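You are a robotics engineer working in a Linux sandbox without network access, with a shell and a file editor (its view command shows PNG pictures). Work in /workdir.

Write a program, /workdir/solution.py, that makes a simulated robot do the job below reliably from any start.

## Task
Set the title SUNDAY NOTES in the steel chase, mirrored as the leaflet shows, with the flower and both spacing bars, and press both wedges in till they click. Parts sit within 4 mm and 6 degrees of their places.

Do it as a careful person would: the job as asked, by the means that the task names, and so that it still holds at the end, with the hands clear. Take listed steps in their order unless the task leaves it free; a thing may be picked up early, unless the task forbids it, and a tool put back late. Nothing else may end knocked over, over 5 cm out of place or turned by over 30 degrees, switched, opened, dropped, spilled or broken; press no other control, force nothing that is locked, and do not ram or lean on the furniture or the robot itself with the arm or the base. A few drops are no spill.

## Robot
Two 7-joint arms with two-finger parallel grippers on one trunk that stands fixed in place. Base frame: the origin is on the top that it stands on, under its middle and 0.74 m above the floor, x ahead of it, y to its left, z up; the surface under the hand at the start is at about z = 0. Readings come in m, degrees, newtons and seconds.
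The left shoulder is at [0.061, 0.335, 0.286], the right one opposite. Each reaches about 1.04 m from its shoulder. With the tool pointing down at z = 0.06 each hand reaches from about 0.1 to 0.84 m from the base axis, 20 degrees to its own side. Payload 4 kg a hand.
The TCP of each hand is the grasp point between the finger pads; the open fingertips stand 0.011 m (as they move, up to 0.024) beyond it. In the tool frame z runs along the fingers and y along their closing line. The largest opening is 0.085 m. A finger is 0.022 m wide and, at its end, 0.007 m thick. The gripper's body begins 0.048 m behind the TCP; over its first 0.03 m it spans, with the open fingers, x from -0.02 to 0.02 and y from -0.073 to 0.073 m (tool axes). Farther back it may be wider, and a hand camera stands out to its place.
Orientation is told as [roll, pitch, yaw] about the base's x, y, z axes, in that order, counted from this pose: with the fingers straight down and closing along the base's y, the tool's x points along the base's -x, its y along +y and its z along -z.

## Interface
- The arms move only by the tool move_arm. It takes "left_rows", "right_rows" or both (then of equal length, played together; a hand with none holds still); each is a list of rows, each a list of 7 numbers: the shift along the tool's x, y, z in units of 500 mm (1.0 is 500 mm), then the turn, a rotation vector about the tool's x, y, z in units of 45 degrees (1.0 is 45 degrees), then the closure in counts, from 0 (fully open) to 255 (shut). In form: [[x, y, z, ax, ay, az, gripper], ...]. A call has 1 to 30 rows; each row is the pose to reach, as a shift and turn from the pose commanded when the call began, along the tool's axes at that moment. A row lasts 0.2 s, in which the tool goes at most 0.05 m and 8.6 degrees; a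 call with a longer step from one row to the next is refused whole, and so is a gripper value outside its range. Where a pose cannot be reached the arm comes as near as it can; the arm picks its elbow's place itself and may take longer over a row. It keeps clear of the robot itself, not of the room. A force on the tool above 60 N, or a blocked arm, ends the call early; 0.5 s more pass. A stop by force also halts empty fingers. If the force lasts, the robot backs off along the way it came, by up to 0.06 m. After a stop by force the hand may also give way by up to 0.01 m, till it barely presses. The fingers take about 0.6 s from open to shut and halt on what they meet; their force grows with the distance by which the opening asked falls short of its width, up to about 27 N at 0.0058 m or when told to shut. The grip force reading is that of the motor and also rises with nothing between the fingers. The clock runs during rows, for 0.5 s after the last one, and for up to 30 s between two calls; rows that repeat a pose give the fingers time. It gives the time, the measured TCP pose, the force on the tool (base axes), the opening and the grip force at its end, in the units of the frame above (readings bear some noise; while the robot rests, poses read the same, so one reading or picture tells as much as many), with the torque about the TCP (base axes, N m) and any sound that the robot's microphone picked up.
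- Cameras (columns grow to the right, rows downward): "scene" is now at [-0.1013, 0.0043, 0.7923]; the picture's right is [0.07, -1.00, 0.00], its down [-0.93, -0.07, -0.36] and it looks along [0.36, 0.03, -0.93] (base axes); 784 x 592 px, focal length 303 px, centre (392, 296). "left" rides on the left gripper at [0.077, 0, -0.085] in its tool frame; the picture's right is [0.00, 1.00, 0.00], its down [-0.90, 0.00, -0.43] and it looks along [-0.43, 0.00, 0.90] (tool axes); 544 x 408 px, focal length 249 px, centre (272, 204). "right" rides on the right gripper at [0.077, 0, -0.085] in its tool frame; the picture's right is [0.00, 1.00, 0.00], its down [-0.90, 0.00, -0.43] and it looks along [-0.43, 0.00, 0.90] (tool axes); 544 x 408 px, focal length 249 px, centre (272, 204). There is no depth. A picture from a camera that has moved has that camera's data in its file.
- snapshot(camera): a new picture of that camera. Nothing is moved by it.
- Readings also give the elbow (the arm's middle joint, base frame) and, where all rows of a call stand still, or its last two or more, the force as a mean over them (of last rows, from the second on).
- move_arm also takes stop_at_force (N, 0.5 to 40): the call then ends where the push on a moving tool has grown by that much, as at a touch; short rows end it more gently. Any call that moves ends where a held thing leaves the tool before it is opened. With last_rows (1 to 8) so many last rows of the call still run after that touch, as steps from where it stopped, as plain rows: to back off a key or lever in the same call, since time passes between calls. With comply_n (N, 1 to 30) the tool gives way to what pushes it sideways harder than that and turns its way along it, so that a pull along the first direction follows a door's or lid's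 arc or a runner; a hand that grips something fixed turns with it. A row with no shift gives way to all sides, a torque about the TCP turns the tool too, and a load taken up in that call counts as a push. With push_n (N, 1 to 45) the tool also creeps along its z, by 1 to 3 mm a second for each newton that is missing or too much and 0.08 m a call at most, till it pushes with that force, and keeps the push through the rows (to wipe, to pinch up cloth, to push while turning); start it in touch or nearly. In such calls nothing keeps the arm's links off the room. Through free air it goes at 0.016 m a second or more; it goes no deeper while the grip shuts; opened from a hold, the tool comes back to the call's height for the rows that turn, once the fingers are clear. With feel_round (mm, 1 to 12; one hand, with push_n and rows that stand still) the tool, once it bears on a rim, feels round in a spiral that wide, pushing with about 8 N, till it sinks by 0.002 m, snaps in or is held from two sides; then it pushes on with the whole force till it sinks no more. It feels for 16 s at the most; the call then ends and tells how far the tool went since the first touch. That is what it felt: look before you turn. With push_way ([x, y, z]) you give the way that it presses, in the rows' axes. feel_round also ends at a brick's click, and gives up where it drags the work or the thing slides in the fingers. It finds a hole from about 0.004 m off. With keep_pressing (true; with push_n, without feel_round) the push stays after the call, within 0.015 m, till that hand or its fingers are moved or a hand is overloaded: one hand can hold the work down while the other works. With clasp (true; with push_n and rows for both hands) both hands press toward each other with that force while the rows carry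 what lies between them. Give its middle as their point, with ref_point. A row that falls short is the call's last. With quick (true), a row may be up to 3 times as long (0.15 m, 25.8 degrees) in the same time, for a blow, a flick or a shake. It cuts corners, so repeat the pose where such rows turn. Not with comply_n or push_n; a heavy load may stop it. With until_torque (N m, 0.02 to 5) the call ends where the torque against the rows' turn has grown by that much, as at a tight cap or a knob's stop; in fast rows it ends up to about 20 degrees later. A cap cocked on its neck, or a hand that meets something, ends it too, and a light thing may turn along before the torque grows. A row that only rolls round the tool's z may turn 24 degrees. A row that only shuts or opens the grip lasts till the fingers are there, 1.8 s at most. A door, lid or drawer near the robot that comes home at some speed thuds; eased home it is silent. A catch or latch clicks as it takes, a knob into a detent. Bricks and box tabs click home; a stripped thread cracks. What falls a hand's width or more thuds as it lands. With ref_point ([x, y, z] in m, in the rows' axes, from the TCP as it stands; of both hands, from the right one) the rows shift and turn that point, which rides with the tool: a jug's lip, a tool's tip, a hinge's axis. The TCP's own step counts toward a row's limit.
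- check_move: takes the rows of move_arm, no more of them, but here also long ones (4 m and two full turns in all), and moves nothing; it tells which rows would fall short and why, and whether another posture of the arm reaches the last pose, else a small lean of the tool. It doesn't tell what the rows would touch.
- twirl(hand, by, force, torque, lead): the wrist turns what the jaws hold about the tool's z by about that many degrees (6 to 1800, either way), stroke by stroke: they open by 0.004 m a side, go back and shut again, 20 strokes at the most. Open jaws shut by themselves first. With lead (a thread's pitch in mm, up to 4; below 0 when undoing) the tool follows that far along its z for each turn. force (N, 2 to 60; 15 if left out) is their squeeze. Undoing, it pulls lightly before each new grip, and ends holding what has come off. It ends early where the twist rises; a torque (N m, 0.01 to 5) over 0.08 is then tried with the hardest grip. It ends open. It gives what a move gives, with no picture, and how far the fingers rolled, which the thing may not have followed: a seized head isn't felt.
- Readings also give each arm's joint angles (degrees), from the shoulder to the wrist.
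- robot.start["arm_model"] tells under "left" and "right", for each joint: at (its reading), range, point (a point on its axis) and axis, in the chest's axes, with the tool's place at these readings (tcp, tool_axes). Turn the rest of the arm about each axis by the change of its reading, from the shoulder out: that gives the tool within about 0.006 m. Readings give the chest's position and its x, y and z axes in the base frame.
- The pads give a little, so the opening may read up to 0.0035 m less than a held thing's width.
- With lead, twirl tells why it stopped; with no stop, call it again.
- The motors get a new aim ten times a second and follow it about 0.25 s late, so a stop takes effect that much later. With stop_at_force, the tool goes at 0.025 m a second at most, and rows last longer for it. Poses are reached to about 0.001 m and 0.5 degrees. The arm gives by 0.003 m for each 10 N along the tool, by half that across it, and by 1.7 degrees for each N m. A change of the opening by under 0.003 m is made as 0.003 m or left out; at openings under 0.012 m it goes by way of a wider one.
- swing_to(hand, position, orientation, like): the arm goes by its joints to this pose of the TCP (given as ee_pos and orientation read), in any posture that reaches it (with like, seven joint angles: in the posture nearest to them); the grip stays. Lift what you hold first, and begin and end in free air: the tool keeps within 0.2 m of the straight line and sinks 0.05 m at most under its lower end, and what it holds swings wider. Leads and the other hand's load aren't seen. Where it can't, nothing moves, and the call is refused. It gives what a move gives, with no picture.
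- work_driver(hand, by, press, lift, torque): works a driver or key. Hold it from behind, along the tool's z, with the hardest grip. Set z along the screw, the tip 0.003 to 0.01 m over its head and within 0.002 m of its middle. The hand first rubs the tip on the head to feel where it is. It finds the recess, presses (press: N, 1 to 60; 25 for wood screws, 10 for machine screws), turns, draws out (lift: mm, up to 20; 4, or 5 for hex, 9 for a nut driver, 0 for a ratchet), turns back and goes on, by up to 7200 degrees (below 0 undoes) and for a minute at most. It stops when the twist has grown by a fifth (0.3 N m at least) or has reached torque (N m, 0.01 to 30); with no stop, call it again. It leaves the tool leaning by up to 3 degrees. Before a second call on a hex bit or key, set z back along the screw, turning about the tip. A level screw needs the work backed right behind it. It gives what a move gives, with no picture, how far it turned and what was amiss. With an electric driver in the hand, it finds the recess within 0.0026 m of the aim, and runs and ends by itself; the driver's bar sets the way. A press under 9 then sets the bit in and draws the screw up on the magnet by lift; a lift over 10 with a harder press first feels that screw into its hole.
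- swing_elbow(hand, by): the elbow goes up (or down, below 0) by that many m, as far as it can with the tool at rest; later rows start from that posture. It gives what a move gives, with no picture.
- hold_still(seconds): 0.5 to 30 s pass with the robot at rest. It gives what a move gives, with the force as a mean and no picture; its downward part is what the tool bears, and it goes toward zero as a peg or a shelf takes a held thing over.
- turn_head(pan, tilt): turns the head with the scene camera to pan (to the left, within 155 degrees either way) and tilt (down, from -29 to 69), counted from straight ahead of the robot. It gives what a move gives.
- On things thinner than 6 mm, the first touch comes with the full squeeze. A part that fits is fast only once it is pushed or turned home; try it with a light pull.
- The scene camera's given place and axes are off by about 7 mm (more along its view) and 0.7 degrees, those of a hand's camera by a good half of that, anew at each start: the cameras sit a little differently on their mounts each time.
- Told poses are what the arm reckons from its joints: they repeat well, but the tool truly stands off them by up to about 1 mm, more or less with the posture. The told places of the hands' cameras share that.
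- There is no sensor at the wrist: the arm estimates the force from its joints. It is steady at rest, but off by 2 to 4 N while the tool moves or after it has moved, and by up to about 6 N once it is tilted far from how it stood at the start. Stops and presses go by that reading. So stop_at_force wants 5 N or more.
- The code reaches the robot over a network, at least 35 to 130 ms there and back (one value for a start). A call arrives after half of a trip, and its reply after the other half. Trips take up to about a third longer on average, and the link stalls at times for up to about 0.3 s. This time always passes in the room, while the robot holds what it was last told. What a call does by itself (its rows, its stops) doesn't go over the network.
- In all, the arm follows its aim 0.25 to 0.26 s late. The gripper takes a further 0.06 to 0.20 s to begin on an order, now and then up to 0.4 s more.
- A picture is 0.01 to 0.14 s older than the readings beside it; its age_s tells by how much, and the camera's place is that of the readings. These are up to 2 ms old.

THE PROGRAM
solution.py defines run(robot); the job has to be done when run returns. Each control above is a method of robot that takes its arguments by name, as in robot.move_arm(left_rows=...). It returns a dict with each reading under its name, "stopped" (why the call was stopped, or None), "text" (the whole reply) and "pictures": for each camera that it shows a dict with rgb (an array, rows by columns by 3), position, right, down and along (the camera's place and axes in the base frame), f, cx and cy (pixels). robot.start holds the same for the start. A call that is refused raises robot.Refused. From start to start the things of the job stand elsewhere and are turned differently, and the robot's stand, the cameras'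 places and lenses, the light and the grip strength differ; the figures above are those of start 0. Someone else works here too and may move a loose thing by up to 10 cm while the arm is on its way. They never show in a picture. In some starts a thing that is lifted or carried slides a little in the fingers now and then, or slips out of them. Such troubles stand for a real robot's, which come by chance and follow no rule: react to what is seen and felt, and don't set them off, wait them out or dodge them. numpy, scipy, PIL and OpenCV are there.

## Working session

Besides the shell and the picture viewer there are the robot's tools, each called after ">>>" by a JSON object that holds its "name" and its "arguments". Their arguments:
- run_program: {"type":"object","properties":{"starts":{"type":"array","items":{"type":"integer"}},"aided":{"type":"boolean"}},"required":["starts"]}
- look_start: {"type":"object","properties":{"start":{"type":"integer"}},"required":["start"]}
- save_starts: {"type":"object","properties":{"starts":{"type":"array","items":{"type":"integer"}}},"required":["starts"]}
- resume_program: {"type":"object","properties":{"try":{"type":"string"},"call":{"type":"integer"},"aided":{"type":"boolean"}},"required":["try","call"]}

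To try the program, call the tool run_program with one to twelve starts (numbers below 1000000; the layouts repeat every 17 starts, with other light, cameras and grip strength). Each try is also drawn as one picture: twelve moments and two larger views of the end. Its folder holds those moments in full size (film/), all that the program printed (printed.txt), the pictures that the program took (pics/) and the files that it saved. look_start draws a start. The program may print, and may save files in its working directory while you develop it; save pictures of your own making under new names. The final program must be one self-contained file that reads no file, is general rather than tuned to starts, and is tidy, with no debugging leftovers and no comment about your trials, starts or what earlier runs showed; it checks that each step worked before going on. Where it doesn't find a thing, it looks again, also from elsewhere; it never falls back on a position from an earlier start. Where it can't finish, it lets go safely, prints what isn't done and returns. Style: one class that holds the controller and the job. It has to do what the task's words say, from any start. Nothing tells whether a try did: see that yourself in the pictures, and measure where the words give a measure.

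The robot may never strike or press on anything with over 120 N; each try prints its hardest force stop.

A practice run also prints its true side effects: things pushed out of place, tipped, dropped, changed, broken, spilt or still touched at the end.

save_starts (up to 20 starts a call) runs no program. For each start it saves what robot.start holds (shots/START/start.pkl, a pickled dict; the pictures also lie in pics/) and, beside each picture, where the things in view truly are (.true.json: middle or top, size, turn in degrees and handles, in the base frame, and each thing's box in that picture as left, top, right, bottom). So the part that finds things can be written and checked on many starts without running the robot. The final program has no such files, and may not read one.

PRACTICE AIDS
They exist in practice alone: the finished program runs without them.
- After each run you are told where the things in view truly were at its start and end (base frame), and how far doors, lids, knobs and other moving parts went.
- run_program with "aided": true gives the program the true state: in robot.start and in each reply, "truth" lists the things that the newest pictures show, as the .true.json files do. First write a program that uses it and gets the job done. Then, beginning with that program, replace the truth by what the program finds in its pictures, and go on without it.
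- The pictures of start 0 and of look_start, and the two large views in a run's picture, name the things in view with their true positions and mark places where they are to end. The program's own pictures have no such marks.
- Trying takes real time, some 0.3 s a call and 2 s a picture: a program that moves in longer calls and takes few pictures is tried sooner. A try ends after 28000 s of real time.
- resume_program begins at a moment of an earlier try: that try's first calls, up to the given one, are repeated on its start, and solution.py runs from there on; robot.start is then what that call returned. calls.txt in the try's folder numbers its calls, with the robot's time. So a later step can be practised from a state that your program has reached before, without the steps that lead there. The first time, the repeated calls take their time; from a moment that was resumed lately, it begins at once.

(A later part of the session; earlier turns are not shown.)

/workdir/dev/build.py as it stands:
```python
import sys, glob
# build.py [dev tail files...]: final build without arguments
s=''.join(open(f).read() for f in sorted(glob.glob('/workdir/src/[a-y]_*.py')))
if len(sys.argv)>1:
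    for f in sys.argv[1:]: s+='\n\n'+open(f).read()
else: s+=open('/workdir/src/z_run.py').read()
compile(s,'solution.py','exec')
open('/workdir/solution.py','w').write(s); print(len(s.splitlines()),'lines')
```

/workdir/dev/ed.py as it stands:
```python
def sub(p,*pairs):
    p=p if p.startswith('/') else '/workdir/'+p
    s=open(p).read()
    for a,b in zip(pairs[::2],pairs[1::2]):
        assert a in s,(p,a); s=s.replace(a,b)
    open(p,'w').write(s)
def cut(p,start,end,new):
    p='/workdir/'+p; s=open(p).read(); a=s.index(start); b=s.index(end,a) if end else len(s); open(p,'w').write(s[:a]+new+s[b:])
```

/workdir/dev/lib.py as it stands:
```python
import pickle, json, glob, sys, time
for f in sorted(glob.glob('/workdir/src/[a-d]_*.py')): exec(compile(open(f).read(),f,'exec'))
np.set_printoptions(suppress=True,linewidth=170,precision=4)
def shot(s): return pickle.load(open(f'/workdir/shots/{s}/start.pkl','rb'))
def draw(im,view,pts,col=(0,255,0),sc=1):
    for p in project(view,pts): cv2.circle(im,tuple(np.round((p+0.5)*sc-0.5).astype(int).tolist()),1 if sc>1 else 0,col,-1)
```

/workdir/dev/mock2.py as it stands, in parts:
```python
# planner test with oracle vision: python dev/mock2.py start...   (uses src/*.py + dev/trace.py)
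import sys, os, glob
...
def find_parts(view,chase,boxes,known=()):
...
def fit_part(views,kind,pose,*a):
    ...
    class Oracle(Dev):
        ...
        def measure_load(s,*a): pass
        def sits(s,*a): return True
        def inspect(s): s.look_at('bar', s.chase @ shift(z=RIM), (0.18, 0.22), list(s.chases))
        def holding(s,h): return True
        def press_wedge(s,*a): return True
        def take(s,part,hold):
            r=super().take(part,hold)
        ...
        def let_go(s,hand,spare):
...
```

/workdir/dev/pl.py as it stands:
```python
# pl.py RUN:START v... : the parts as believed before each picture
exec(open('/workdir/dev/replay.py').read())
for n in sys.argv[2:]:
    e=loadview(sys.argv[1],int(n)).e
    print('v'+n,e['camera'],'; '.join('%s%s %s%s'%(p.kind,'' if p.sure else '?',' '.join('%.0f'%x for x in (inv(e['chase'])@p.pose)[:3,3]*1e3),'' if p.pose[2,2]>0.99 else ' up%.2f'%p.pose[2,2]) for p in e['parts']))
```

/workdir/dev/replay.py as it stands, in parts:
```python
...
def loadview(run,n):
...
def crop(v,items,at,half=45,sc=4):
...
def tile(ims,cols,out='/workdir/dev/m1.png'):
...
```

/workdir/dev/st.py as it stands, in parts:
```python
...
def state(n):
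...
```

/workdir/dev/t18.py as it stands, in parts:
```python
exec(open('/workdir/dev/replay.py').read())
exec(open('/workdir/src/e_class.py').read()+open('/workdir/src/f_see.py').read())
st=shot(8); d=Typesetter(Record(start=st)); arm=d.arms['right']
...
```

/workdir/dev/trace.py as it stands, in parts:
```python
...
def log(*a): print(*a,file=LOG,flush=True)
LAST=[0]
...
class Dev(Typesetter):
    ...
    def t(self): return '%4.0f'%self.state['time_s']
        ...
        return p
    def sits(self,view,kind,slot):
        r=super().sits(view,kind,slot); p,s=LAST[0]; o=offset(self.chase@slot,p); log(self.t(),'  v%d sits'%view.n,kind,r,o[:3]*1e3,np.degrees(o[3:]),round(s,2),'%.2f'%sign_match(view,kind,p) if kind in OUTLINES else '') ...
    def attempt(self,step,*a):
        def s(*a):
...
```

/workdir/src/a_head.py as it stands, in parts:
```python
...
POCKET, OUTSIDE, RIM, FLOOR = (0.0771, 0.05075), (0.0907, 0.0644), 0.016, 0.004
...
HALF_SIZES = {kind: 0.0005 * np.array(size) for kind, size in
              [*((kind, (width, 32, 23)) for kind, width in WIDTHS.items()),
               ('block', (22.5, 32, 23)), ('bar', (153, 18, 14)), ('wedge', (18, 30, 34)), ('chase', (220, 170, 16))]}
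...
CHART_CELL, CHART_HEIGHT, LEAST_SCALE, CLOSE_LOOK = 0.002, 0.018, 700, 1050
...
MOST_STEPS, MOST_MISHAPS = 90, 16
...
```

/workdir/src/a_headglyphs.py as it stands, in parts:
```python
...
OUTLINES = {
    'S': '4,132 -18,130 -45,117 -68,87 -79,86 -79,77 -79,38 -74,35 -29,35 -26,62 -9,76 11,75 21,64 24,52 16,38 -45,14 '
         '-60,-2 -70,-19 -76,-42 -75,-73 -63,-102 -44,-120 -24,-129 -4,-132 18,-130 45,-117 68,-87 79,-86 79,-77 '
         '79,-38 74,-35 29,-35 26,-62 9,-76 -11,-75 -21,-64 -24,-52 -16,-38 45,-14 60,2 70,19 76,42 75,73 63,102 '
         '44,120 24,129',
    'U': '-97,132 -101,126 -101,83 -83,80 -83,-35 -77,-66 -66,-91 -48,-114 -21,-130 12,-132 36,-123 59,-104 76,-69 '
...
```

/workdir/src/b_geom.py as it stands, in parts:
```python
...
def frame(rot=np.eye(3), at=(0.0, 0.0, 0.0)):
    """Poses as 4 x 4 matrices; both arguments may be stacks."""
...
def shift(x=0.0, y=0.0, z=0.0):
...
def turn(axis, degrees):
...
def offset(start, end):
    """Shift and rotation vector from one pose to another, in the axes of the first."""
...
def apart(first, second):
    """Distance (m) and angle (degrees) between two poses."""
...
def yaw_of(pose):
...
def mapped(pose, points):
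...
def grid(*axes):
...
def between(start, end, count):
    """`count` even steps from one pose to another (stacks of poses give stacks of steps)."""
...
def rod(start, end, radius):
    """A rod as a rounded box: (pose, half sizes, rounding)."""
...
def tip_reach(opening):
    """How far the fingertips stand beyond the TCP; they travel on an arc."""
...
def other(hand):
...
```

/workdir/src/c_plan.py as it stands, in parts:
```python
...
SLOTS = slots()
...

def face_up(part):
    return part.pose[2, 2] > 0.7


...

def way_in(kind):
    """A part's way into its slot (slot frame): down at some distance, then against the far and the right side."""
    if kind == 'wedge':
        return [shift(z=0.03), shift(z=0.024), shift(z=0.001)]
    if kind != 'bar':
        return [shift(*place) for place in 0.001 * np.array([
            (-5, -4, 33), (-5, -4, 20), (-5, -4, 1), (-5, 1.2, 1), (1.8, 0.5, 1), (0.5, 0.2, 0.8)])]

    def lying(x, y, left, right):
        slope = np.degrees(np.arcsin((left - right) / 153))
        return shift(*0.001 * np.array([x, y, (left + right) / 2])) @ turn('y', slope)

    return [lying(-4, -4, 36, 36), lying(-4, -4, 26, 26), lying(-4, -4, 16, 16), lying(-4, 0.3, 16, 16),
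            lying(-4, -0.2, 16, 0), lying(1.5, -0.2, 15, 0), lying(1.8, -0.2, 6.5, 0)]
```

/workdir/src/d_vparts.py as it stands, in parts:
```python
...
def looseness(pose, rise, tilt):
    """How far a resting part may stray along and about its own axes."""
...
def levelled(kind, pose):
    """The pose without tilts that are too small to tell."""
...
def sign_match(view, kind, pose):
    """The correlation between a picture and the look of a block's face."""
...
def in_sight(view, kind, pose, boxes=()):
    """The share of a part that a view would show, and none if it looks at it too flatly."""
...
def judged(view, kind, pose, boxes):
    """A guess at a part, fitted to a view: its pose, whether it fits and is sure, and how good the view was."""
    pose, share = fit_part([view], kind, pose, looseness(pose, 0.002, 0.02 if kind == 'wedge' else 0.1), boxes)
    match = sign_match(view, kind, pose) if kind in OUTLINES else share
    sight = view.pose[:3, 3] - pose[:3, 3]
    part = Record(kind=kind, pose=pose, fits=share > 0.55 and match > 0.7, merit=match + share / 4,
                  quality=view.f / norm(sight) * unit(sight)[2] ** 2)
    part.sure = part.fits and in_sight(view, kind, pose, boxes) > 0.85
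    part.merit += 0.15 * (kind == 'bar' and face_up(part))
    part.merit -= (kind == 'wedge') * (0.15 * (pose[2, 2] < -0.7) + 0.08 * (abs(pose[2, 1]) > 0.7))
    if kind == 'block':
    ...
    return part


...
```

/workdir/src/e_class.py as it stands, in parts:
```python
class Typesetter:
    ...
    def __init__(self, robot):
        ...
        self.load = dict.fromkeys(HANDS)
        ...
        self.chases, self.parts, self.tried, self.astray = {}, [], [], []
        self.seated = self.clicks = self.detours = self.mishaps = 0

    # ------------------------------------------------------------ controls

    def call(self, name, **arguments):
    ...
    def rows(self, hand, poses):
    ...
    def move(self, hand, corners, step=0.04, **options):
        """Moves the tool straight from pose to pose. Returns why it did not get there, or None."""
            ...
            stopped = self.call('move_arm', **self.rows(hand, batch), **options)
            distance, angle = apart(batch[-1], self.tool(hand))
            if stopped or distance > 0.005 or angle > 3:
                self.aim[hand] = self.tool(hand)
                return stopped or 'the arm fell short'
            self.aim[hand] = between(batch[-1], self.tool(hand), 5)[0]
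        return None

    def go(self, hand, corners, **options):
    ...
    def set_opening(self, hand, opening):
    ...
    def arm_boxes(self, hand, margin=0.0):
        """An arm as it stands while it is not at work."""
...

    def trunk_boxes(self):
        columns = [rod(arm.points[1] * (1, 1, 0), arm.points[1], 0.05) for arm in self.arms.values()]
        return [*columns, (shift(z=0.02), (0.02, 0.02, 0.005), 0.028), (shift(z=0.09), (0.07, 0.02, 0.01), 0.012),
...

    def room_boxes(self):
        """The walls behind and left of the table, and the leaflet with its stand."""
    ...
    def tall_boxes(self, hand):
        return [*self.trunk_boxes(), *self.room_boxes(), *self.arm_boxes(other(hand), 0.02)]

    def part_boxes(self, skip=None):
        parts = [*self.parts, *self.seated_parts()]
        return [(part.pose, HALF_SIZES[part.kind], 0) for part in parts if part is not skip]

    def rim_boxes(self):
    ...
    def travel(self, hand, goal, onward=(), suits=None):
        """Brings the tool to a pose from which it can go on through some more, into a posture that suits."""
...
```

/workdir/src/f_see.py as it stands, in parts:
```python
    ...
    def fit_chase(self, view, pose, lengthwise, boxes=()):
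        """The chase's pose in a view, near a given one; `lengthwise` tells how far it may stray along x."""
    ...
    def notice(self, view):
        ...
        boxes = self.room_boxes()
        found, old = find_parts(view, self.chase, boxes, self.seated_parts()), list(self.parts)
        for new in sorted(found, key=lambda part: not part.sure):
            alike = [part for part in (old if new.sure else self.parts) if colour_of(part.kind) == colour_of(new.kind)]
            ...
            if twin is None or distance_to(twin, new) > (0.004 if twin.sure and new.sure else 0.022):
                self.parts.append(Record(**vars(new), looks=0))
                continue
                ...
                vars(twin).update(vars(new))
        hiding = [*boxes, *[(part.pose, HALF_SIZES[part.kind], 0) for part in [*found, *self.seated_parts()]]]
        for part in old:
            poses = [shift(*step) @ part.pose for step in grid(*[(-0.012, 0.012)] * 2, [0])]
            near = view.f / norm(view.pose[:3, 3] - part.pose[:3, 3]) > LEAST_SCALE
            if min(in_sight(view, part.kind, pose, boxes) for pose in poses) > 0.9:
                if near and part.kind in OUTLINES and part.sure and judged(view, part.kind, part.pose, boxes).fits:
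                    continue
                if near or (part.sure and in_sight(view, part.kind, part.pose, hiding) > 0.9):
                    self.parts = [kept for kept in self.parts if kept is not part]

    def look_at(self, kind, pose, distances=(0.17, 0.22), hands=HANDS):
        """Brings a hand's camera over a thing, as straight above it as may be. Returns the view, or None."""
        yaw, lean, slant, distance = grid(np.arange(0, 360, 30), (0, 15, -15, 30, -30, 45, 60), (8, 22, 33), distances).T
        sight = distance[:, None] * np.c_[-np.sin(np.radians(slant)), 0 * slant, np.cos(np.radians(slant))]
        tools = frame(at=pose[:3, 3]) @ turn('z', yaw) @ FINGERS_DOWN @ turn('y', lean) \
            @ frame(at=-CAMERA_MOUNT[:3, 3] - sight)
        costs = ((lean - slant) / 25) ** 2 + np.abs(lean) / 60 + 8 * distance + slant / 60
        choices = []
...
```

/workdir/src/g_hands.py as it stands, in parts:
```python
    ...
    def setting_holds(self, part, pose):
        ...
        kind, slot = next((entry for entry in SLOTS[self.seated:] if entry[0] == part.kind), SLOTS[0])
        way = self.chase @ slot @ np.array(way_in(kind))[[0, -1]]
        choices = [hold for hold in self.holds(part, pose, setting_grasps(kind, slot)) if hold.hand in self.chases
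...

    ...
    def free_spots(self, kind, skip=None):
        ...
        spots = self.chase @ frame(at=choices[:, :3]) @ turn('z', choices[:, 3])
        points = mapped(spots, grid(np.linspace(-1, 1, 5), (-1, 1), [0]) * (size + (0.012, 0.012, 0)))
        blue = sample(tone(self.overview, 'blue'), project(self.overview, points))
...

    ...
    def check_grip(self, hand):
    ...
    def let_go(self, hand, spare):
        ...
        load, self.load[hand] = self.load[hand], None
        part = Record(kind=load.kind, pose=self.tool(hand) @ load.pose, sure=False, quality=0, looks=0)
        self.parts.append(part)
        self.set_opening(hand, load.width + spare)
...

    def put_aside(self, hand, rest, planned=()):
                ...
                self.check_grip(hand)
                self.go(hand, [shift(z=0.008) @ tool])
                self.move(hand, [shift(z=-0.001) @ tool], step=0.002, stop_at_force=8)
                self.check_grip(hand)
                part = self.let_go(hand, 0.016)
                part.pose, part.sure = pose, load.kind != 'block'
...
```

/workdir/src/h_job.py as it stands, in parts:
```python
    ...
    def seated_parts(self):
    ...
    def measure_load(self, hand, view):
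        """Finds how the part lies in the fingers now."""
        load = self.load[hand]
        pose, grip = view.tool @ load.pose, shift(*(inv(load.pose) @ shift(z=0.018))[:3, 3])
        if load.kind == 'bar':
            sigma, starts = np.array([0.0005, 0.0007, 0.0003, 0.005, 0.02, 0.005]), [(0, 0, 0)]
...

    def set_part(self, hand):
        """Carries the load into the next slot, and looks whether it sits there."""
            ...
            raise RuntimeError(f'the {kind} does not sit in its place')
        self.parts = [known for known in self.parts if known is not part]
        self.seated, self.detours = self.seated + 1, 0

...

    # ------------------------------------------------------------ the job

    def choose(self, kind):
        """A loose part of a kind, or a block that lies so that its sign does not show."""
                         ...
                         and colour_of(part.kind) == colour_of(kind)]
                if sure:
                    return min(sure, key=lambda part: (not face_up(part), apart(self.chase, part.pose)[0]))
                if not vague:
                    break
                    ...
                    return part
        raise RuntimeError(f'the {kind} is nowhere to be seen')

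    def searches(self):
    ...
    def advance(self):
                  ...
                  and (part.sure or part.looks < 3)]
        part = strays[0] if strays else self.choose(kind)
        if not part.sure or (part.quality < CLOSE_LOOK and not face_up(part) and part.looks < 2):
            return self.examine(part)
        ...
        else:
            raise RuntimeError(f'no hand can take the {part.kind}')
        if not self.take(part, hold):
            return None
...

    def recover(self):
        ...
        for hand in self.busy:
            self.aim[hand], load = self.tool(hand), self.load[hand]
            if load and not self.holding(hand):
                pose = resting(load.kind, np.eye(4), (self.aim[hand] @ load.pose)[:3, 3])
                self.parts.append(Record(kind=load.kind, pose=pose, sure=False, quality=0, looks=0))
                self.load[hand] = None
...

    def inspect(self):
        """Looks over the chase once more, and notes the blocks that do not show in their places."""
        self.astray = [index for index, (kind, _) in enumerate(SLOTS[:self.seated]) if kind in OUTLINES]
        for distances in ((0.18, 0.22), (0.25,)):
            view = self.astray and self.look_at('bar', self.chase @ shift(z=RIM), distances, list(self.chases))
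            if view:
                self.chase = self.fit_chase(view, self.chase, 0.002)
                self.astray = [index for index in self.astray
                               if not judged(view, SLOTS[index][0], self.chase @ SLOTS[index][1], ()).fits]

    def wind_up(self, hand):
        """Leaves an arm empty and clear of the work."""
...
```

```bash
cd /workdir && cat > /tmp/e3.py <<'EOF'
exec(open('/workdir/dev/ed.py').read())
# aim bookkeeping
sub('src/e_class.py',"""            distance, angle = apart(batch[-1], self.tool(hand))
            if stopped or distance > 0.005 or angle > 3:
                self.aim[hand] = self.tool(hand)
                return stopped or 'the arm fell short'
            self.aim[hand] = between(batch[-1], self.tool(hand), 5)[0]
        return None
""","""            reached, pressing = near(batch[-1], self.tool(hand), 0.005, 3), norm(self.state[hand + '_force']) > 8
            if stopped or not (reached or pressing):
                self.aim[hand] = self.tool(hand)
            else:
                self.aim[hand] = batch[-1] if pressing or options else between(batch[-1], self.tool(hand), 5)[0]
            if stopped or not reached:
                return stopped or 'the arm fell short'
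        return None
""",
"""    def trunk_boxes(self):
        columns = [rod(arm.points[1] * (1, 1, 0), arm.points[1], 0.05) for arm in self.arms.values()]""",
"""    def trunk_boxes(self, margin=0.0):
        columns = [rod(arm.points[1] * (1, 1, 0), arm.points[1], 0.05 + margin) for arm in self.arms.values()]""",
"return [*self.trunk_boxes(), *self.room_boxes(), *self.arm_boxes(other(hand), 0.02)]",
"return [*self.trunk_boxes(0.011), *self.room_boxes(), *self.arm_boxes(other(hand), 0.02)]",
"""        self.seated = self.clicks = self.detours = self.mishaps = 0
""","""        self.seated = self.clicks = self.detours = self.mishaps = 0
        self.in_doubt = False
""",
"""        parts = [*self.parts, *self.seated_parts()]
        return [(part.pose, HALF_SIZES[part.kind], 0) for part in parts if part is not skip]
""","""        return boxes_of(part for part in [*self.parts, *self.seated_parts()] if part is not skip)
""")
sub('src/c_plan.py','''def face_up(part):''','''def loose(kind, pose):
    """A part that is thought to lie at a pose, but has not been seen well there."""
    return Record(kind=kind, pose=pose, sure=False, quality=0, looks=0, fails=0)


def boxes_of(parts):
    return [(part.pose, HALF_SIZES[part.kind], 0) for part in parts]


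def face_up(part):''')
cut('src/c_plan.py','def way_in',None,'''def slanted(x, y, left, right):
    """A bar's pose in its slot's frame, from its shift and the heights of its ends in millimetres."""
    slope = np.degrees(np.arcsin((left - right) / (2000 * HALF_SIZES['bar'][0])))
    return shift(*0.001 * np.array([x, y, (left + right) / 2])) @ turn('y', slope)


def way_in(kind):
    """A part's way into its slot (slot frame).

    A block goes down at some distance, against the far side, and then up to its neighbour without pressing on it,
    since a row with an open side buckles.
    """
    if kind == 'bar':
        return np.array([slanted(-4, -4, 36, 36), slanted(-4, -4, 26, 26), slanted(0.8, 0, 6.5, 0)])
    if kind == 'wedge':
        return frame(at=0.001 * np.array([(-0.2, 0, 30), (-0.2, 0, 24), (-0.2, 0, 1)]))
    return frame(at=0.001 * np.array([(-5, -4, 33), (-5, -4, 20), (-5, -4, 1), (-5, 1.2, 1), (-0.5, 0.3, 0.8)]))
''')
sub('src/d_vparts.py',"""    part = Record(kind=kind, pose=pose, fits=share > 0.55 and match > 0.7, merit=match + share / 4,
""","""    part = Record(kind=kind, pose=levelled(kind, pose), fits=share > 0.55 and match > 0.7, merit=match + share / 4,
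""")
sub('src/g_hands.py',"np.array(way_in(kind))[[0, -1]]","way_in(kind)[[0, -1]]",
"grid(np.linspace(-1, 1, 5), (-1, 1), [0]) * (size + (0.012, 0.012, 0))","grid(np.linspace(-1, 1, 5), (-1, 0, 1), [0]) * (size + (0.012, 0.012, 0))",
"""        part = Record(kind=load.kind, pose=self.tool(hand) @ load.pose, sure=False, quality=0, looks=0)
""","""        part = loose(load.kind, self.tool(hand) @ load.pose)
""",
"""                self.go(hand, [shift(z=0.008) @ tool])
                self.move(hand, [shift(z=-0.001) @ tool], step=0.002, stop_at_force=8)
                self.check_grip(hand)
""","""                self.move(hand, [shift(z=0.008) @ tool], step=0.005, stop_at_force=12)
                self.move(hand, [shift(z=-0.001) @ tool], step=0.002, stop_at_force=8)
                self.check_grip(hand)
                if self.tool(hand)[2, 3] - tool[2, 3] > 0.012:
                    self.parts.append(loose('block', pose))
                    raise RuntimeError(f'something lies under the {load.kind}')
""")
sub('src/f_see.py',"""        found, old = find_parts(view, self.chase, boxes, self.seated_parts()), list(self.parts)
""","""        seated, old = self.seated_parts(), list(self.parts)
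        found = [new for new in find_parts(view, self.chase, boxes, seated)
                 if not any(new.kind == part.kind and apart(new.pose, part.pose)[0] < 0.01 for part in seated)]
""",
"self.parts.append(Record(**vars(new), looks=0))","self.parts.append(Record(**vars(new), looks=0, fails=0))",
"""        hiding = [*boxes, *[(part.pose, HALF_SIZES[part.kind], 0) for part in [*found, *self.seated_parts()]]]
        for part in old:
            poses = [shift(*step) @ part.pose for step in grid(*[(-0.012, 0.012)] * 2, [0])]
            near = view.f / norm(view.pose[:3, 3] - part.pose[:3, 3]) > LEAST_SCALE
            if min(in_sight(view, part.kind, pose, boxes) for pose in poses) > 0.9:
                if near and part.kind in OUTLINES and part.sure and judged(view, part.kind, part.pose, boxes).fits:
                    continue
                if near or (part.sure and in_sight(view, part.kind, part.pose, hiding) > 0.9):
                    self.parts = [kept for kept in self.parts if kept is not part]
""","""        for part in old:
            poses = [shift(*step) @ part.pose for step in grid(*[(-0.012, 0.012)] * 2, [0])]
            if min(in_sight(view, part.kind, pose, boxes) for pose in poses) < 0.9:
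                continue
            if view.f / norm(view.pose[:3, 3] - part.pose[:3, 3]) > LEAST_SCALE:
                same = judged(view, part.kind, part.pose, [*boxes, *boxes_of(seated), *self.rim_boxes()])
                if same.fits and part.kind != 'block':
                    part.pose, part.sure = same.pose, True
                else:
                    self.forget(part)
            elif part.sure and in_sight(view, part.kind, part.pose, [*boxes, *boxes_of([*found, *seated])]) > 0.9:
                self.forget(part)

    def forget(self, part):
        self.parts = [known for known in self.parts if known is not part]
""")
sub('src/g_hands.py',"        self.parts = [known for known in self.parts if known is not part]\n","        self.forget(part)\n")
cut('src/h_job.py','    def set_part','    # ------------------------------------------------------------ the job','''    def guide(self, hand, poses, slack=0.003):
        """Moves the load gently through some poses; it may meet something only that near to one of them."""
        for tool in poses @ inv(self.load[hand].pose):
            stopped = self.move(hand, [tool], step=0.003, stop_at_force=15)
            self.check_grip(hand)
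            if stopped and apart(tool, self.tool(hand))[0] > slack:
                raise RuntimeError(stopped)

    def feel(self, hand, seat, goal):
        """Moves the load towards a pose in a slot's frame till it meets something, and returns its pose there."""
        load = self.load[hand]
        stopped = self.move(hand, [seat @ goal @ inv(load.pose)], step=0.001, stop_at_force=8)
        pose = inv(seat) @ self.tool(hand) @ load.pose
        self.check_grip(hand)
        if not (stopped or apart(pose, goal)[0] > 0.0015) or apart(pose, goal)[0] > 0.007:
            raise RuntimeError(f'the {load.kind} does not touch where it should')
        return pose

    def lay_bar(self, hand, seat):
        """Lines a bar up against the letters, lowers its free end, feels for the rim with it and lowers the other."""
        self.guide(hand, seat @ np.array([slanted(-4, -4, 16, 16), slanted(-4, -2, 16, 16)]))
        touch = self.feel(hand, seat, slanted(-4, 3.5, 16, 16) @ turn('z', 0.5))
        seat = seat @ shift(y=touch[1, 3] - 0.0006) @ turn('z', yaw_of(touch))
        self.guide(hand, seat @ np.array([slanted(-4, 0, 16, 16), slanted(-4, 0, 16, 0), slanted(-2, 0, 15, 0)]))
        touch = self.feel(hand, seat, slanted(5, 0, 15, 0))
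        self.guide(hand, seat @ shift(x=touch[0, 3] - 0.0005) @ way_in('bar')[-1:])

    def set_part(self, hand):
        """Carries the load into the next slot, and checks that it sits there."""
        kind, slot = SLOTS[self.seated]
        load, way, clicks = self.load[hand], way_in(kind), self.clicks
        tools = self.chase @ slot @ way @ inv(load.pose)
        if not self.travel(hand, tools[0], tools[-1:]):
            raise RuntimeError(f'no way to the slot of the {kind}')
        self.check_grip(hand)
        view = self.view(hand)
        self.measure_load(hand, view)
        self.chase = self.fit_chase(view, self.chases[hand], 0.0002, [(view.tool @ load.pose, HALF_SIZES[kind], 0.001)])
        seat = self.chase @ slot
        self.go(hand, seat @ way[1:2] @ inv(load.pose))
        if kind == 'bar':
            self.lay_bar(hand, seat)
        else:
            self.guide(hand, seat @ way[2:], 0.009 if kind == 'wedge' else 0.003)
        part = self.let_go(hand, 0.005)
        for force in (20, 28, 36) * (kind == 'wedge'):
            self.press(hand, seat @ shift(z=HALF_SIZES[kind][2]), force)
            if self.clicks > clicks:
                break
        self.move(hand, [shift(z=0.025) @ self.aim[hand]])
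        if not (self.clicks > clicks if kind == 'wedge' else self.sits(self.view(hand), self.seated)):
            raise RuntimeError(f'the {kind} does not sit in its place')
        self.forget(part)
        self.seated, self.detours = self.seated + 1, 0
        self.in_doubt = self.seated < len(SLOTS) and SLOTS[self.seated][0] == 'bar'

    def press(self, hand, spot, force):
        """Presses straight down on a spot with the lowest edge of the shut fingers, and lifts them again."""
        rot = self.aim[hand][:3, :3]
        tool = frame(rot, spot[:3, 3]) @ shift(0.009 * np.clip(rot[2, 0] / 0.08, -1, 1), 0, -tip_reach(0.012))
        self.go(hand, [shift(z=0.015) @ tool])
        self.set_opening(hand, 0)
        self.move(hand, [shift(z=-0.002) @ tool], step=0.002, stop_at_force=8)
        self.call('move_arm', **self.rows(hand, [self.aim[hand]] * 6), push_n=force, push_way=(-rot[2]).tolist())
        self.call('move_arm', **self.rows(hand, between(self.aim[hand], shift(z=0.035) @ self.aim[hand], 7)))
        self.aim[hand] = self.tool(hand)

    def sits(self, view, index):
        """Whether a view shows a part in its slot."""
        kind, seat = SLOTS[index][0], self.chase @ SLOTS[index][1]
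        others = [part for place, part in enumerate(self.seated_parts()) if place != index]
        pose, share = fit_part([view], kind, seat, looseness(seat, 0.0005 if kind == 'bar' else 0.002, 0.03),
                               [*boxes_of(others), *self.rim_boxes()])
        return share > 0.45 and near(seat, pose, 0.0035, 5) and (kind == 'bar' or sign_match(view, kind, pose) > 0.6)

    def inspect(self):
        """Looks over the chase. Blocks that do not show in their places are set anew, unless a bar has shut them in."""
        self.in_doubt, self.astray = False, [index for index in range(self.seated) if SLOTS[index][0] in OUTLINES]
        for distances in ((0.18, 0.22), (0.15,), (0.25,)):
            view = self.astray and self.look_at('bar', self.chase @ shift(z=RIM), distances, list(self.chases))
            if view:
                self.chase = self.fit_chase(view, self.chase, 0.002)
                self.astray = [index for index in self.astray if not self.sits(view, index)]
        open_row = [index for index in self.astray if all(kind != 'bar' for kind, _ in SLOTS[index:self.seated])]
        if open_row:
            self.parts += [loose(part.kind, part.pose) for part in self.seated_parts()[open_row[0]:]]
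            self.seated, self.astray = open_row[0], []

''')
sub('src/h_job.py',"""                if sure:
                    return min(sure, key=lambda part: (not face_up(part), apart(self.chase, part.pose)[0]))
""","""                sure.sort(key=lambda part: (part.fails, not face_up(part), apart(self.chase, part.pose)[0]))
                if sure and not (sure[0].fails and vague):
                    return sure[0]
""",
"""        raise RuntimeError(f'the {kind} is nowhere to be seen')
""","""        self.mishaps += MOST_MISHAPS // 2
        raise RuntimeError(f'the {kind} is nowhere to be seen')
""",
"""        part = strays[0] if strays else self.choose(kind)
""","""        if self.in_doubt and not strays:
            return self.inspect()
        part = min(strays, key=lambda stray: (stray.fails, stray.kind == kind)) if strays else self.choose(kind)
""",
"""            raise RuntimeError(f'no hand can take the {part.kind}')
""","""            vars(part).update(vars(loose(part.kind, part.pose)), fails=part.fails + 1)
            raise RuntimeError(f'no hand can take the {part.kind}')
""",
"""            self.aim[hand], load = self.tool(hand), self.load[hand]
""","""            load = self.load[hand]
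            self.in_doubt |= bool(norm((self.aim[hand] - self.chase)[:2, 3]) < 0.15)
""",
"self.parts.append(Record(kind=load.kind, pose=pose, sure=False, quality=0, looks=0))","self.parts.append(loose(load.kind, pose))")
cut('src/h_job.py','''    def inspect(self):
        """Looks over the chase once more''','    def wind_up','')
sub('dev/trace.py',"""    def sits(self,view,kind,slot):
        r=super().sits(view,kind,slot); p,s=LAST[0];""","""    def inspect(self):
        self.quiet=[]; n=self.seated; super().inspect(); q=np.array(self.quiet or [[0]*4]); self.quiet=None
        log(self.t(),'inspect v%d'%self.n,n,'->',self.seated,self.astray,'worst mm %.1f yaw %.1f'%tuple(q[:,:2].max(0)),'share %.2f match %.2f'%tuple(q[:,2:].min(0)))
    def feel(self,hand,seat,goal):
        r=super().feel(hand,seat,goal); log(self.t(),'    felt',r[:3,3]*1e3,'%.2f'%yaw_of(r),'force',np.array(self.state[hand+'_force'])@self.chase[:3,:3]); return r
    quiet=None
    def sits(self,view,index):
        kind,slot=SLOTS[index]; r=super().sits(view,index); p,s=LAST[0]
        if self.quiet is not None: o=offset(self.chase@slot,p); self.quiet.append((1e3*norm(o[:3]),abs(np.degrees(o[5])),s,sign_match(view,kind,p))); return r
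       """)
sub('dev/trace.py',"\n        o=offset(self.chase@slot,p); log","\n        o=offset(self.chase@slot,p); log")
sub('dev/mock2.py',"        def press_wedge(s,*a): return True\n","        def press(s,*a): super().press(*a); s.clicks+=1\n        def feel(s,h,seat,g): return np.eye(4)\n","def inspect(s): s.look_at","def inspect(s): s.in_doubt=False; s.look_at")
EOF
python /tmp/e3.py && python dev/build.py dev/trace.py && dev/mockall.sh 0 1 2 3 4 5 6 7 8 9 10 11 12 13 14 15 16
```

```text
1820 lines
start 1 seated 16 sim 488 s, 385 calls, 80 pics, cpu 25 s 2 hands; aside 3 swings 6 loaded 0 trouble 0 
start 0 seated 16 sim 540 s, 419 calls, 88 pics, cpu 30 s 2 hands; aside 5 swings 6 loaded 0 trouble 0 
start 3 seated 16 sim 531 s, 410 calls, 84 pics, cpu 29 s 2 hands; aside 4 swings 7 loaded 0 trouble 0 {'N': 1}
start 2 seated 16 sim 687 s, 494 calls, 95 pics, cpu 38 s 2 hands; aside 7 swings 20 loaded 0 trouble 0 {'S': 1}
start 4 seated 16 sim 549 s, 432 calls, 90 pics, cpu 36 s 2 hands; aside 7 swings 5 loaded 0 trouble 0 
start 5 seated 16 sim 607 s, 454 calls, 90 pics, cpu 38 s 2 hands; aside 7 swings 9 loaded 0 trouble 0 
start 6 seated 16 sim 621 s, 460 calls, 92 pics, cpu 36 s 2 hands; aside 6 swings 11 loaded 0 trouble 0 {'A': 1}
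start 7 seated 16 sim 618 s, 458 calls, 90 pics, cpu 36 s 2 hands; aside 6 swings 11 loaded 0 trouble 0 
start 9 seated 16 sim 505 s, 392 calls, 80 pics, cpu 24 s 2 hands; aside 3 swings 8 loaded 0 trouble 0 
start 8 seated 16 sim 562 s, 428 calls, 86 pics, cpu 32 s 2 hands; aside 5 swings 10 loaded 0 trouble 0 
start 11 seated 16 sim 561 s, 424 calls, 85 pics, cpu 30 s 2 hands; aside 5 swings 8 loaded 0 trouble 0 {'E': 1}
start 10 seated 16 sim 558 s, 423 calls, 88 pics, cpu 41 s 2 hands; aside 4 swings 8 loaded 0 trouble 0 
start 12 seated 16 sim 569 s, 419 calls, 83 pics, cpu 28 s 2 hands; aside 4 swings 8 loaded 0 trouble 0 
start 13 seated 16 sim 519 s, 401 calls, 80 pics, cpu 27 s 2 hands; aside 4 swings 9 loaded 0 trouble 0 {'E': 1}
start 14 seated 16 sim 571 s, 439 calls, 86 pics, cpu 31 s 2 hands; aside 7 swings 7 loaded 0 trouble 0 
start 15 seated 16 sim 617 s, 438 calls, 83 pics, cpu 29 s 2 hands; aside 4 swings 13 loaded 0 trouble 0 
start 16 seated 16 sim 529 s, 420 calls, 85 pics, cpu 28 s 2 hands; aside 5 swings 8 loaded 0 trouble 0 {'S': 1}
```

```bash
cd /workdir && cat > /tmp/e4.py <<'EOF'
exec(open('/workdir/dev/ed.py').read())
sub('src/h_job.py',"""        self.go(hand, seat @ way[1:2] @ inv(load.pose))
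        if kind == 'bar':
            self.lay_bar(hand, seat)
        else:
            self.guide(hand, seat @ way[2:], 0.009 if kind == 'wedge' else 0.003)
""","""        if kind == 'bar':
            self.lay_bar(hand, seat)
        else:
            self.guide(hand, seat @ way[1:], 0.009 if kind == 'wedge' else 0.003)
""","np.array([slanted(-4, -4, 16, 16), slanted(-4, -2, 16, 16)])","np.array([slanted(-4, -4, 26, 26), slanted(-4, -4, 16, 16), slanted(-4, -2, 16, 16)])")
sub('src/c_plan.py',"slanted(-4, -4, 36, 36), slanted(-4, -4, 26, 26), ","slanted(-4, -4, 36, 36), ")
EOF
python /tmp/e4.py && python dev/build.py dev/trace.py
```

```text
1819 lines
```

>>> {"name": "run_program", "arguments": {"starts": [0,3,6,7], "aided": true}}

```text
start 0: the program ran to its end; ended at 744 s after 547 calls; force stops 0; side effects: none; picture: runs/021_start0/film.png
truly, at the start (base frame, m): letter s block middle [0.333, -0.353, 0.009], turned 76.0 degrees; letter u block middle [0.505, 0.194, 0.012], turned -69.0 degrees; letter n block middle [0.365, -0.081, 0.012], turned -123.0 degrees; letter d block middle [0.448, 0.206, 0.012], turned 96.0 degrees; letter a block middle [0.17, 0.143, 0.012], turned -103.0 degrees; letter y block middle [0.49, -0.057, 0.012], turned -158.0 degrees; spacing bar middle [0.291, 0.188, 0.007], turned -163.0 degrees; letter n block middle [0.512, 0.429, 0.012], turned 119.0 degrees; letter o block middle [0.115, -0.162, 0.012], turned 104.0 degrees; letter t block middle [0.336, -0.196, 0.017], turned 7.0 degrees; letter e block middle [0.468, 0.356, 0.012], turned 88.0 degrees; letter s block middle [0.331, 0.351, 0.017], turned -56.0 degrees; flower block middle [0.256, -0.306, 0.017], turned 19.0 degrees;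 spacing bar middle [0.474, -0.215, 0.007], turned 132.0 degrees; locking wedge middle [0.188, 0.016, 0.009], turned -130.0 degrees; locking wedge middle [0.517, 0.294, 0.009], turned 154.0 degrees
truly, at the end (base frame, m): letter s block middle [0.34, -0.018, 0.016], turned -90.0 degrees; letter u block middle [0.34, 0.003, 0.016], turned -90.0 degrees; letter n block middle [0.34, 0.027, 0.016], turned -90.0 degrees; letter d block middle [0.34, 0.051, 0.016], turned -90.0 degrees; letter a block middle [0.34, 0.073, 0.016], turned -90.0 degrees; letter y block middle [0.34, 0.097, 0.016], turned -90.0 degrees; spacing bar middle [0.315, 0.05, 0.011], turned 90.0 degrees; letter n block middle [0.29, -0.015, 0.016], turned -90.0 degrees; letter o block middle [0.29, 0.009, 0.016], turned 90.0 degrees; letter t block middle [0.29, 0.032, 0.016], turned -90.0 degrees; letter e block middle [0.29, 0.053, 0.016], turned -90.0 degrees; letter s block middle [0.29, 0.072, 0.016], turned 90.0 degrees; flower block middle [0.29, 0.095, 0.016], turned 90.0 degrees; spacing bar middle [0.264, 0.05, 0.011], turned 90.0 degrees; locking wedge middle [0.339, 0.118, 0.021], turned -90.0 degrees; locking wedge middle [0.289, 0.118, 0.021], turned 90.0 degrees
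Trouble: stopped in row 7 (left hand): the held thing left the tool; the commanded pose is now the measured one
Trouble: the block is not in the left hand
Trouble: the block is not in the right hand
The title is set, and both wedges have clicked.
truth of 16 worst mm/yaw/tilt [1.2 0.1 0. ] clicks 2
seated 16 time  744 pictures 101 cpu 70

start 3: the program ran to its end; ended at 685 s after 502 calls; force stops 0; side effects: none; picture: runs/021_start3/film.png
truly, at the start (base frame, m): letter s block middle [0.5, -0.325, 0.012], turned -124.0 degrees; letter u block middle [0.168, 0.219, 0.015], turned 79.0 degrees; letter d block middle [0.171, 0.114, 0.012], turned -81.0 degrees; letter a block middle [0.341, 0.07, 0.012], turned 69.0 degrees; letter y block middle [0.289, -0.232, 0.017], turned -58.0 degrees; spacing bar middle [0.454, 0.316, 0.007], turned 61.0 degrees; letter n block middle [0.459, -0.005, 0.012], turned -130.0 degrees; letter o block middle [0.464, -0.445, 0.012], turned -134.0 degrees; letter t block middle [0.327, -0.009, 0.016], turned -25.0 degrees; letter e block middle [0.416, 0.054, 0.012], turned 50.0 degrees; letter s block middle [0.494, 0.189, 0.012], turned 41.0 degrees; flower block middle [0.394, -0.401, 0.015], turned 99.0 degrees; spacing bar middle [0.459, -0.142, 0.007], turned -58.0 degrees; locking wedge middle [0.442, 0.115, 0.009], turned 79.0 degrees; locking wedge middle [0.198, -0.211, 0.009], turned -103.0 degrees; leaflet middle [0.641, -0.077, 0.133], turned -86.0 degrees
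truly, at the end (base frame, m): letter s block middle [0.29, -0.027, 0.016], turned -90.0 degrees; letter u block middle [0.34, -0.097, 0.016], turned -90.0 degrees; letter n block middle [0.29, -0.115, 0.016], turned -90.0 degrees; letter d block middle [0.34, -0.05, 0.016], turned -90.0 degrees; letter a block middle [0.34, -0.027, 0.016], turned -90.0 degrees; letter y block middle [0.34, -0.004, 0.016], turned -90.0 degrees; spacing bar middle [0.264, -0.05, 0.011], turned -90.0 degrees; letter n block middle [0.34, -0.073, 0.016], turned -90.0 degrees; letter o block middle [0.29, -0.091, 0.016], turned -90.0 degrees; letter t block middle [0.29, -0.068, 0.016], turned -90.0 degrees; letter e block middle [0.29, -0.047, 0.016], turned -90.0 degrees; letter s block middle [0.34, -0.118, 0.016], turned 90.0 degrees; flower block middle [0.29, -0.005, 0.016], turned -90.0 degrees; spacing bar middle [0.315, -0.05, 0.011], turned -90.0 degrees; locking wedge middle [0.289, 0.018, 0.021], turned 91.0 degrees; locking wedge middle [0.339, 0.018, 0.021], turned -90.0 degrees
Trouble: the arm fell short
Trouble: stopped in row 4 (right hand): the held thing left the tool; the commanded pose is now the measured one
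The title is set, and both wedges have clicked.
truth of 16 worst mm/yaw/tilt [1.3 0.9 0. ] clicks 2
seated 16 time  685 pictures 92 cpu 47

start 6: the program ran to its end; ended at 978 s after 655 calls; force stops 0; side effects: none; picture: runs/021_start6/film.png
truly, at the start (base frame, m): letter s block middle [0.137, 0.055, 0.012], turned -140.0 degrees; letter u block middle [0.194, 0.253, 0.012], turned 152.0 degrees; letter n block middle [0.169, -0.21, 0.012], turned -96.0 degrees; letter d block middle [0.2, 0.484, 0.011], turned 177.0 degrees; letter y block middle [0.58, -0.149, 0.012], turned 9.0 degrees; spacing bar middle [0.52, 0.448, 0.007], turned -129.0 degrees; letter n block middle [0.262, 0.358, 0.017], turned 108.0 degrees; letter o block middle [0.318, -0.135, 0.017], turned -45.0 degrees; letter t block middle [0.136, 0.123, 0.012], turned 155.0 degrees; letter e block middle [0.299, 0.159, 0.016], turned 113.0 degrees; letter s block middle [0.186, 0.317, 0.012], turned 63.0 degrees; flower block middle [0.152, -0.125, 0.012], turned -64.0 degrees; spacing bar middle [0.433, -0.254, 0.007], turned -114.0 degrees; locking wedge middle [0.429, 0.101, 0.009], turned -176.0 degrees; locking wedge middle [0.405, 0.212, 0.009], turned 96.0 degrees; leaflet middle [0.609, 0.116, 0.133], turned -103.0 degrees
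truly, at the end (base frame, m): letter s block middle [0.34, 0.082, 0.016], turned -90.0 degrees; letter u block middle [0.34, 0.103, 0.016], turned -90.0 degrees; letter n block middle [0.289, 0.085, 0.016], turned -90.0 degrees; letter d block middle [0.34, 0.15, 0.016], turned -90.0 degrees; letter a block middle [0.34, 0.173, 0.016], turned -90.0 degrees; letter y block middle [0.34, 0.196, 0.016], turned -90.0 degrees; spacing bar middle [0.314, 0.15, 0.011], turned -90.0 degrees; letter n block middle [0.34, 0.127, 0.016], turned -90.0 degrees; letter o block middle [0.289, 0.109, 0.016], turned -90.0 degrees; letter t block middle [0.289, 0.132, 0.016], turned -90.0 degrees; letter e block middle [0.289, 0.153, 0.016], turned -90.0 degrees; letter s block middle [0.289, 0.172, 0.016], turned -90.0 degrees; flower block middle [0.289, 0.195, 0.016], turned -90.0 degrees; spacing bar middle [0.264, 0.15, 0.011], turned -90.0 degrees; locking wedge middle [0.289, 0.218, 0.021], turned 90.0 degrees; locking wedge middle [0.339, 0.218, 0.021], turned 90.0 degrees
The title is set, and both wedges have clicked.
truth of 16 worst mm/yaw/tilt [1.7 0.5 0. ] clicks 2
seated 16 time  978 pictures 121 cpu 83

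start 7: the program ran to its end; ended at 725 s after 510 calls; force stops 0; side effects: none; picture: runs/021_start7/film.png
truly, at the start (base frame, m): letter s block middle [0.215, -0.091, 0.012], turned 85.0 degrees; letter u block middle [0.484, -0.053, 0.012], turned -82.0 degrees; letter n block middle [0.038, 0.13, 0.012], turned 36.0 degrees; letter d block middle [0.712, 0.233, 0.012], turned 7.0 degrees; letter a block middle [0.944, 0.031, 0.012], turned 152.0 degrees; letter y block middle [0.221, -0.143, 0.012], turned -95.0 degrees; spacing bar middle [0.843, -0.178, 0.007], turned -61.0 degrees; letter n block middle [0.668, -0.085, 0.015], turned -148.0 degrees; letter o block middle [0.101, -0.071, 0.012], turned -64.0 degrees; letter t block middle [0.537, 0.022, 0.016], turned 37.0 degrees; letter e block middle [0.719, 0.083, 0.017], turned 111.0 degrees; letter s block middle [0.776, 0.046, 0.017], turned 112.0 degrees; flower block middle [0.252, 0.207, 0.012], turned -111.0 degrees; spacing bar middle [0.374, -0.067, 0.007], turned 72.0 degrees; locking wedge middle [0.567, -0.097, 0.009], turned -56.0 degrees; locking wedge middle [0.471, 0.21, 0.009], turned 122.0 degrees
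truly, at the end (base frame, m): letter s block middle [0.433, 0.01, 0.016], turned 0.0 degrees; letter u block middle [0.454, 0.01, 0.016], turned 180.0 degrees; letter n block middle [0.436, 0.06, 0.016], turned 180.0 degrees; letter d block middle [0.501, 0.01, 0.016], turned 180.0 degrees; letter a block middle [0.523, 0.01, 0.016], turned 180.0 degrees; letter y block middle [0.547, 0.01, 0.016], turned 180.0 degrees; spacing bar middle [0.5, 0.086, 0.011], turned 180.0 degrees; letter n block middle [0.477, 0.01, 0.016], turned 180.0 degrees; letter o block middle [0.46, 0.06, 0.016], turned 180.0 degrees; letter t block middle [0.483, 0.06, 0.016], turned 180.0 degrees; letter e block middle [0.504, 0.06, 0.016], turned 180.0 degrees; letter s block middle [0.524, 0.06, 0.016], turned 0.0 degrees; flower block middle [0.546, 0.06, 0.016], turned 180.0 degrees; spacing bar middle [0.5, 0.035, 0.011], turned 0.0 degrees; locking wedge middle [0.567, -0.097, 0.009], turned -56.0 degrees; locking wedge middle [0.471, 0.21, 0.009], turned 122.0 degrees
Trouble: the S does not sit in its place
Trouble: the bar does not sit in its place
Trouble: no hand can take the bar
Trouble: no hand can take the bar
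Trouble: no hand can take the bar
Trouble: no hand can take the bar
Trouble: no hand can take the bar
Trouble: no hand can take the bar
Trouble: no hand can take the bar
Trouble: no hand can take the bar
Trouble: no hand can take the bar
Trouble: no hand can take the bar
Trouble: no hand can take the bar
Trouble: no hand can take the bar
Trouble: no hand can take the bar
Trouble: no hand can take the bar
Not set: spacing bar, wedge, wedge
truth of 13 worst mm/yaw/tilt [0.9 0.4 0. ] clicks 0
seated 13 time  725 pictures 97 cpu 82
```

```bash
cd /workdir; grep -hE 'felt|sits bar|inspect|push|snap' runs/021_start[07]/trace.txt | cut -c1-120;  grep -B7 -A8 'S does not' runs/021_start7/trace.txt | cut -c1-150; grep -B8 -A3 'not in the' runs/021_start0/trace.txt | grep -v ' v[0-9]*: ' | cut -c1-150; grep -B3 'fell short' runs/021_start3/trace.txt | cut -c1-250
```

```text
 293 inspect v46 6 -> 6 [] worst mm 1.2 yaw 0.6 share 0.87 match 0.71
 313     felt [-4.2  0.1 15.5] -0.03 force [-1.  -3.   1.7]
 318     felt [-0.4 -0.5  7.8] -0.01 force [-1.7 -0.   0.6]
 322   v50 sits bar True [ 0.2 -0.8  0.1] [ 0.   1.  -0.5] 0.89 
 560 inspect v83 13 -> 13 [] worst mm 1.9 yaw 0.5 share 0.87 match 0.84
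 581     felt [-4.1  0.2 15.7] -0.08 force [ 0.8 -4.8  1.3]
 586     felt [0.8 0.1 6.8] 0.30 force [-7.6  0.3  0.6]
 590   v87 sits bar True [-0.4 -0.5  0.2] [-0.1  0.2  0.7] 0.48 
 646    push 20 z 61.4 [-0.6 -4.2 19.8]
 646    ! move_arm  {'heard': 'snap'}
 730    push 20 z 61.8 [-1.7 -3.2 19.4]
 730    ! move_arm  {'heard': 'snap'}
 737 inspect v101 16 -> 16 [] worst mm 1.7 yaw 1.0 share 0.81 match 0.78
 314 inspect v41 6 -> 6 [] worst mm 1.1 yaw 1.2 share 0.93 match 0.79
 334     felt [-4.2 -0.3 15.9] 0.16 force [-0.2 -4.1  2.1]
 338     felt [2.  0.2 7.7] 0.20 force [-5.7  1.5  1.1]
 343   v45 sits bar True [ 0.7 -0.9  0.2] [ 0.   0.9 -0.2] 0.79 
 550 inspect v75 13 -> 13 [] worst mm 3.3 yaw 1.0 share 0.76 match 0.71
 616     felt [-4.2  1.1 16.4] 0.48 force [-2.2 -3.8  2.5]
 621     felt [ 1.1 -0.1  8.7] 0.10 force [-6.4  0.4  1. ]
 625   v82 sits bar False [-0.  -0.6  0.2] [ 0.1 -0.2 -0.2] 0.44 
 718 inspect v97 13 -> 13 [] worst mm 1.5 yaw 0.5 share 0.85 match 0.84
 465 take S left [-276.7   -4.4   14.4] SET lean 20 cost 1.1
 465   v62: wedge wedge * S bar?
 472   taken True v63 [776.8  45.1  16.6] tilt 0.0 width 32.0
 477   v64 load moved [-0.2  0.2  0.2] [ 0.1 -0.3 -0.1]
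 477   v64 chase [ 0.4 -0.8  0. ] -0.12
 485   let go [-0.4 -0.5  0.4] [-0.1  0.1 -0.2] force [-2.  -2.4 -0.1]
 486   v65 sits S False [-0.6 -0.4 -0. ] [ 0.2 -0.5 -0.3] 0.78 0.58
 486 TROUBLE RuntimeError: the S does not sit in its place ['advance', 'set_part']
 487 examine S [-22.8 -15.7  15.9] 0
 490   v66: wedge wedge * bar? S
 494 take S left [-23.4 -15.3  15.2] SET lean 10 cost 0.5
 494   v67: wedge wedge * bar? S
 502   taken True v68 [524.2  60.1  17. ] tilt 0.0 width 32.0
 505   v69 load moved [ 0.4 -0.  -1. ] [-0.1 -1.4  0.1]
 505   v69 chase [ 0.4 -0.8  0.1] -0.02
 514   let go [-0.5 -0.3  0.8] [-0.3 -0.1  0. ] force [-1.1 -0.3  1.3]
 424   v65 load moved [-0.   0.2  0.6] [-0.   0.4 -0.2]
 424   v65 chase [ 0.1  0.1 -0.3] 0.08
 432   let go [-1.1 -0.   0.8] [-0.   0.3  0.1] force [-1.  -0.5 -0.3]
 433   v66 sits E True [-0.8 -0.1 -0.7] [0.3 0.1 0.6] 0.92 0.87
 433 examine block [  40.4 -109.9   12.6] 0
 450 take block left [-207.8   34.6   18.8] MOVE lean 13 cost 0.6
 456 TROUBLE RuntimeError: the block is not in the left hand ['advance', 'take', 'take', 'check_grip']
 459 examine block [-213.9   28.9   13.7] 0
 463 examine block [-247.6  208.6   13.2] 0
 478   swing  left 4 s
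 485 take block right [-213.8   41.4   16.9] MOVE lean 7 cost 1.0
 492 TROUBLE RuntimeError: the block is not in the right hand ['advance', 'take', 'take', 'check_grip']
 495    ! move_arm stopped in row 3 (right hand): the held thing left the tool; the comma 
 495 examine block [-215.1   41.7   13.7] 0
  95 take U right [-268.3 -138.9   12.3] SET lean 0 cost 0.4
  95   v14: wedge wedge? * N A O E S Y U D bar? bar? T
     short: [ -1.    3.8 -15.1] [86.9 46.6  5.3 79.2  5.  55.1 -8.2] [ 3.1 -0.4  1.5] [('right hand out of reach, approached as far as the arm can', 'row 1 (row 1: the arm would meet the other arm; short by 0.014 m and 2.0 degrees)')]
  98 TROUBLE RuntimeError: the arm fell short ['advance', 'take', 'take', 'go']
```

```bash
cd /workdir && sed -n '/ 433 examine/,/ 545/p' runs/021_start0/trace.txt | cut -c1-130 | head -30; python dev/pl.py 21:0 68 69 73 74; python - <<'EOF'
exec(open('/workdir/dev/replay.py').read())
ims=[]
for n in (67,68,69,70,72,73,74):
    v=loadview('21:0',n); at=mapped(v.e['chase'],[(-0.212,0.036,0.015)])[0]
    ims.append(crop(v,[(p.kind,p.pose) for p in v.e['parts']],at,55,3))
tile(ims,4)
EOF
```

```text
 433 examine block [  40.4 -109.9   12.6] 0
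 439   v67: wedge wedge * bar block
 450 take block left [-207.8   34.6   18.8] MOVE lean 13 cost 0.6
 450   v68: wedge wedge * bar block
 456 TROUBLE RuntimeError: the block is not in the left hand ['advance', 'take', 'take', 'check_grip']
 459 examine block [-213.9   28.9   13.7] 0
 463   v70: wedge wedge * bar block block?
 463 examine block [-247.6  208.6   13.2] 0
 466   v71: wedge wedge * bar block
 478   swing  left 4 s
 485 take block right [-213.8   41.4   16.9] MOVE lean 7 cost 1.0
 485   v72: wedge wedge * bar block
 492 TROUBLE RuntimeError: the block is not in the right hand ['advance', 'take', 'take', 'check_grip']
 495    ! move_arm stopped in row 3 (right hand): the held thing left the tool; the comma 
 495 examine block [-215.1   41.7   13.7] 0
 498   v74: wedge wedge * bar S
 501 take S right [-154.8   56.7   10.6] SET lean 0 cost 0.6
 501   v75: wedge wedge * bar S
 508   taken True v76 [360.1 205.2  11.3] tilt 0.0 width 31.9
 513   v77 load moved [ 0.1  0.  -0.5] [-0.1 -1.4  0.1]
 513   v77 chase [-0.1  0.  -0.2] 0.03
 521   let go [-0.3 -0.1  0.6] [-0.1 -0.1  0.3] force [-1.9 -1.   0.1]
 522   v78 sits S True [-1.1 -0.1 -0. ] [ 0.5 -1.5 -0.2] 0.8 0.69
 528   swing  right 5 s
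 535 take * left [354.9 -50.1  14.4] SET lean 0 cost 1.8
 535   v79: wedge wedge * bar
 542   taken True v80 [ 256.8 -305.7   16.1] tilt 0.0 width 31.9
 547   v81 load moved [-0.5  0.1 -0.2] [ 0.1 -0.1  0.1]
 547   v81 chase [ 0.   0.5 -0.1] 0.01
 555   let go [-0.5 -0.6  0.6] [ 0.1 -0.  -0.1] force [ 0.2  0.1 -1.1]
v68 left wedge -244 216 9 up-0.00; wedge 33 -117 10 up0.00; * 355 -53 14; bar 267 167 7; block -208 35 19 up0.14
v69 left wedge -244 216 9 up-0.00; wedge 33 -117 10 up0.00; * 355 -53 14; bar 267 167 7; block -208 35 19 up0.14
v73 right wedge -243 215 9 up0.00; wedge 33 -117 10 up0.00; * 355 -53 14; bar 267 167 7; block -214 41 17 up-0.00
v74 right wedge -243 215 9 up0.00; wedge 33 -117 10 up0.00; * 355 -53 14; bar 267 167 7; block? -215 42 14
```

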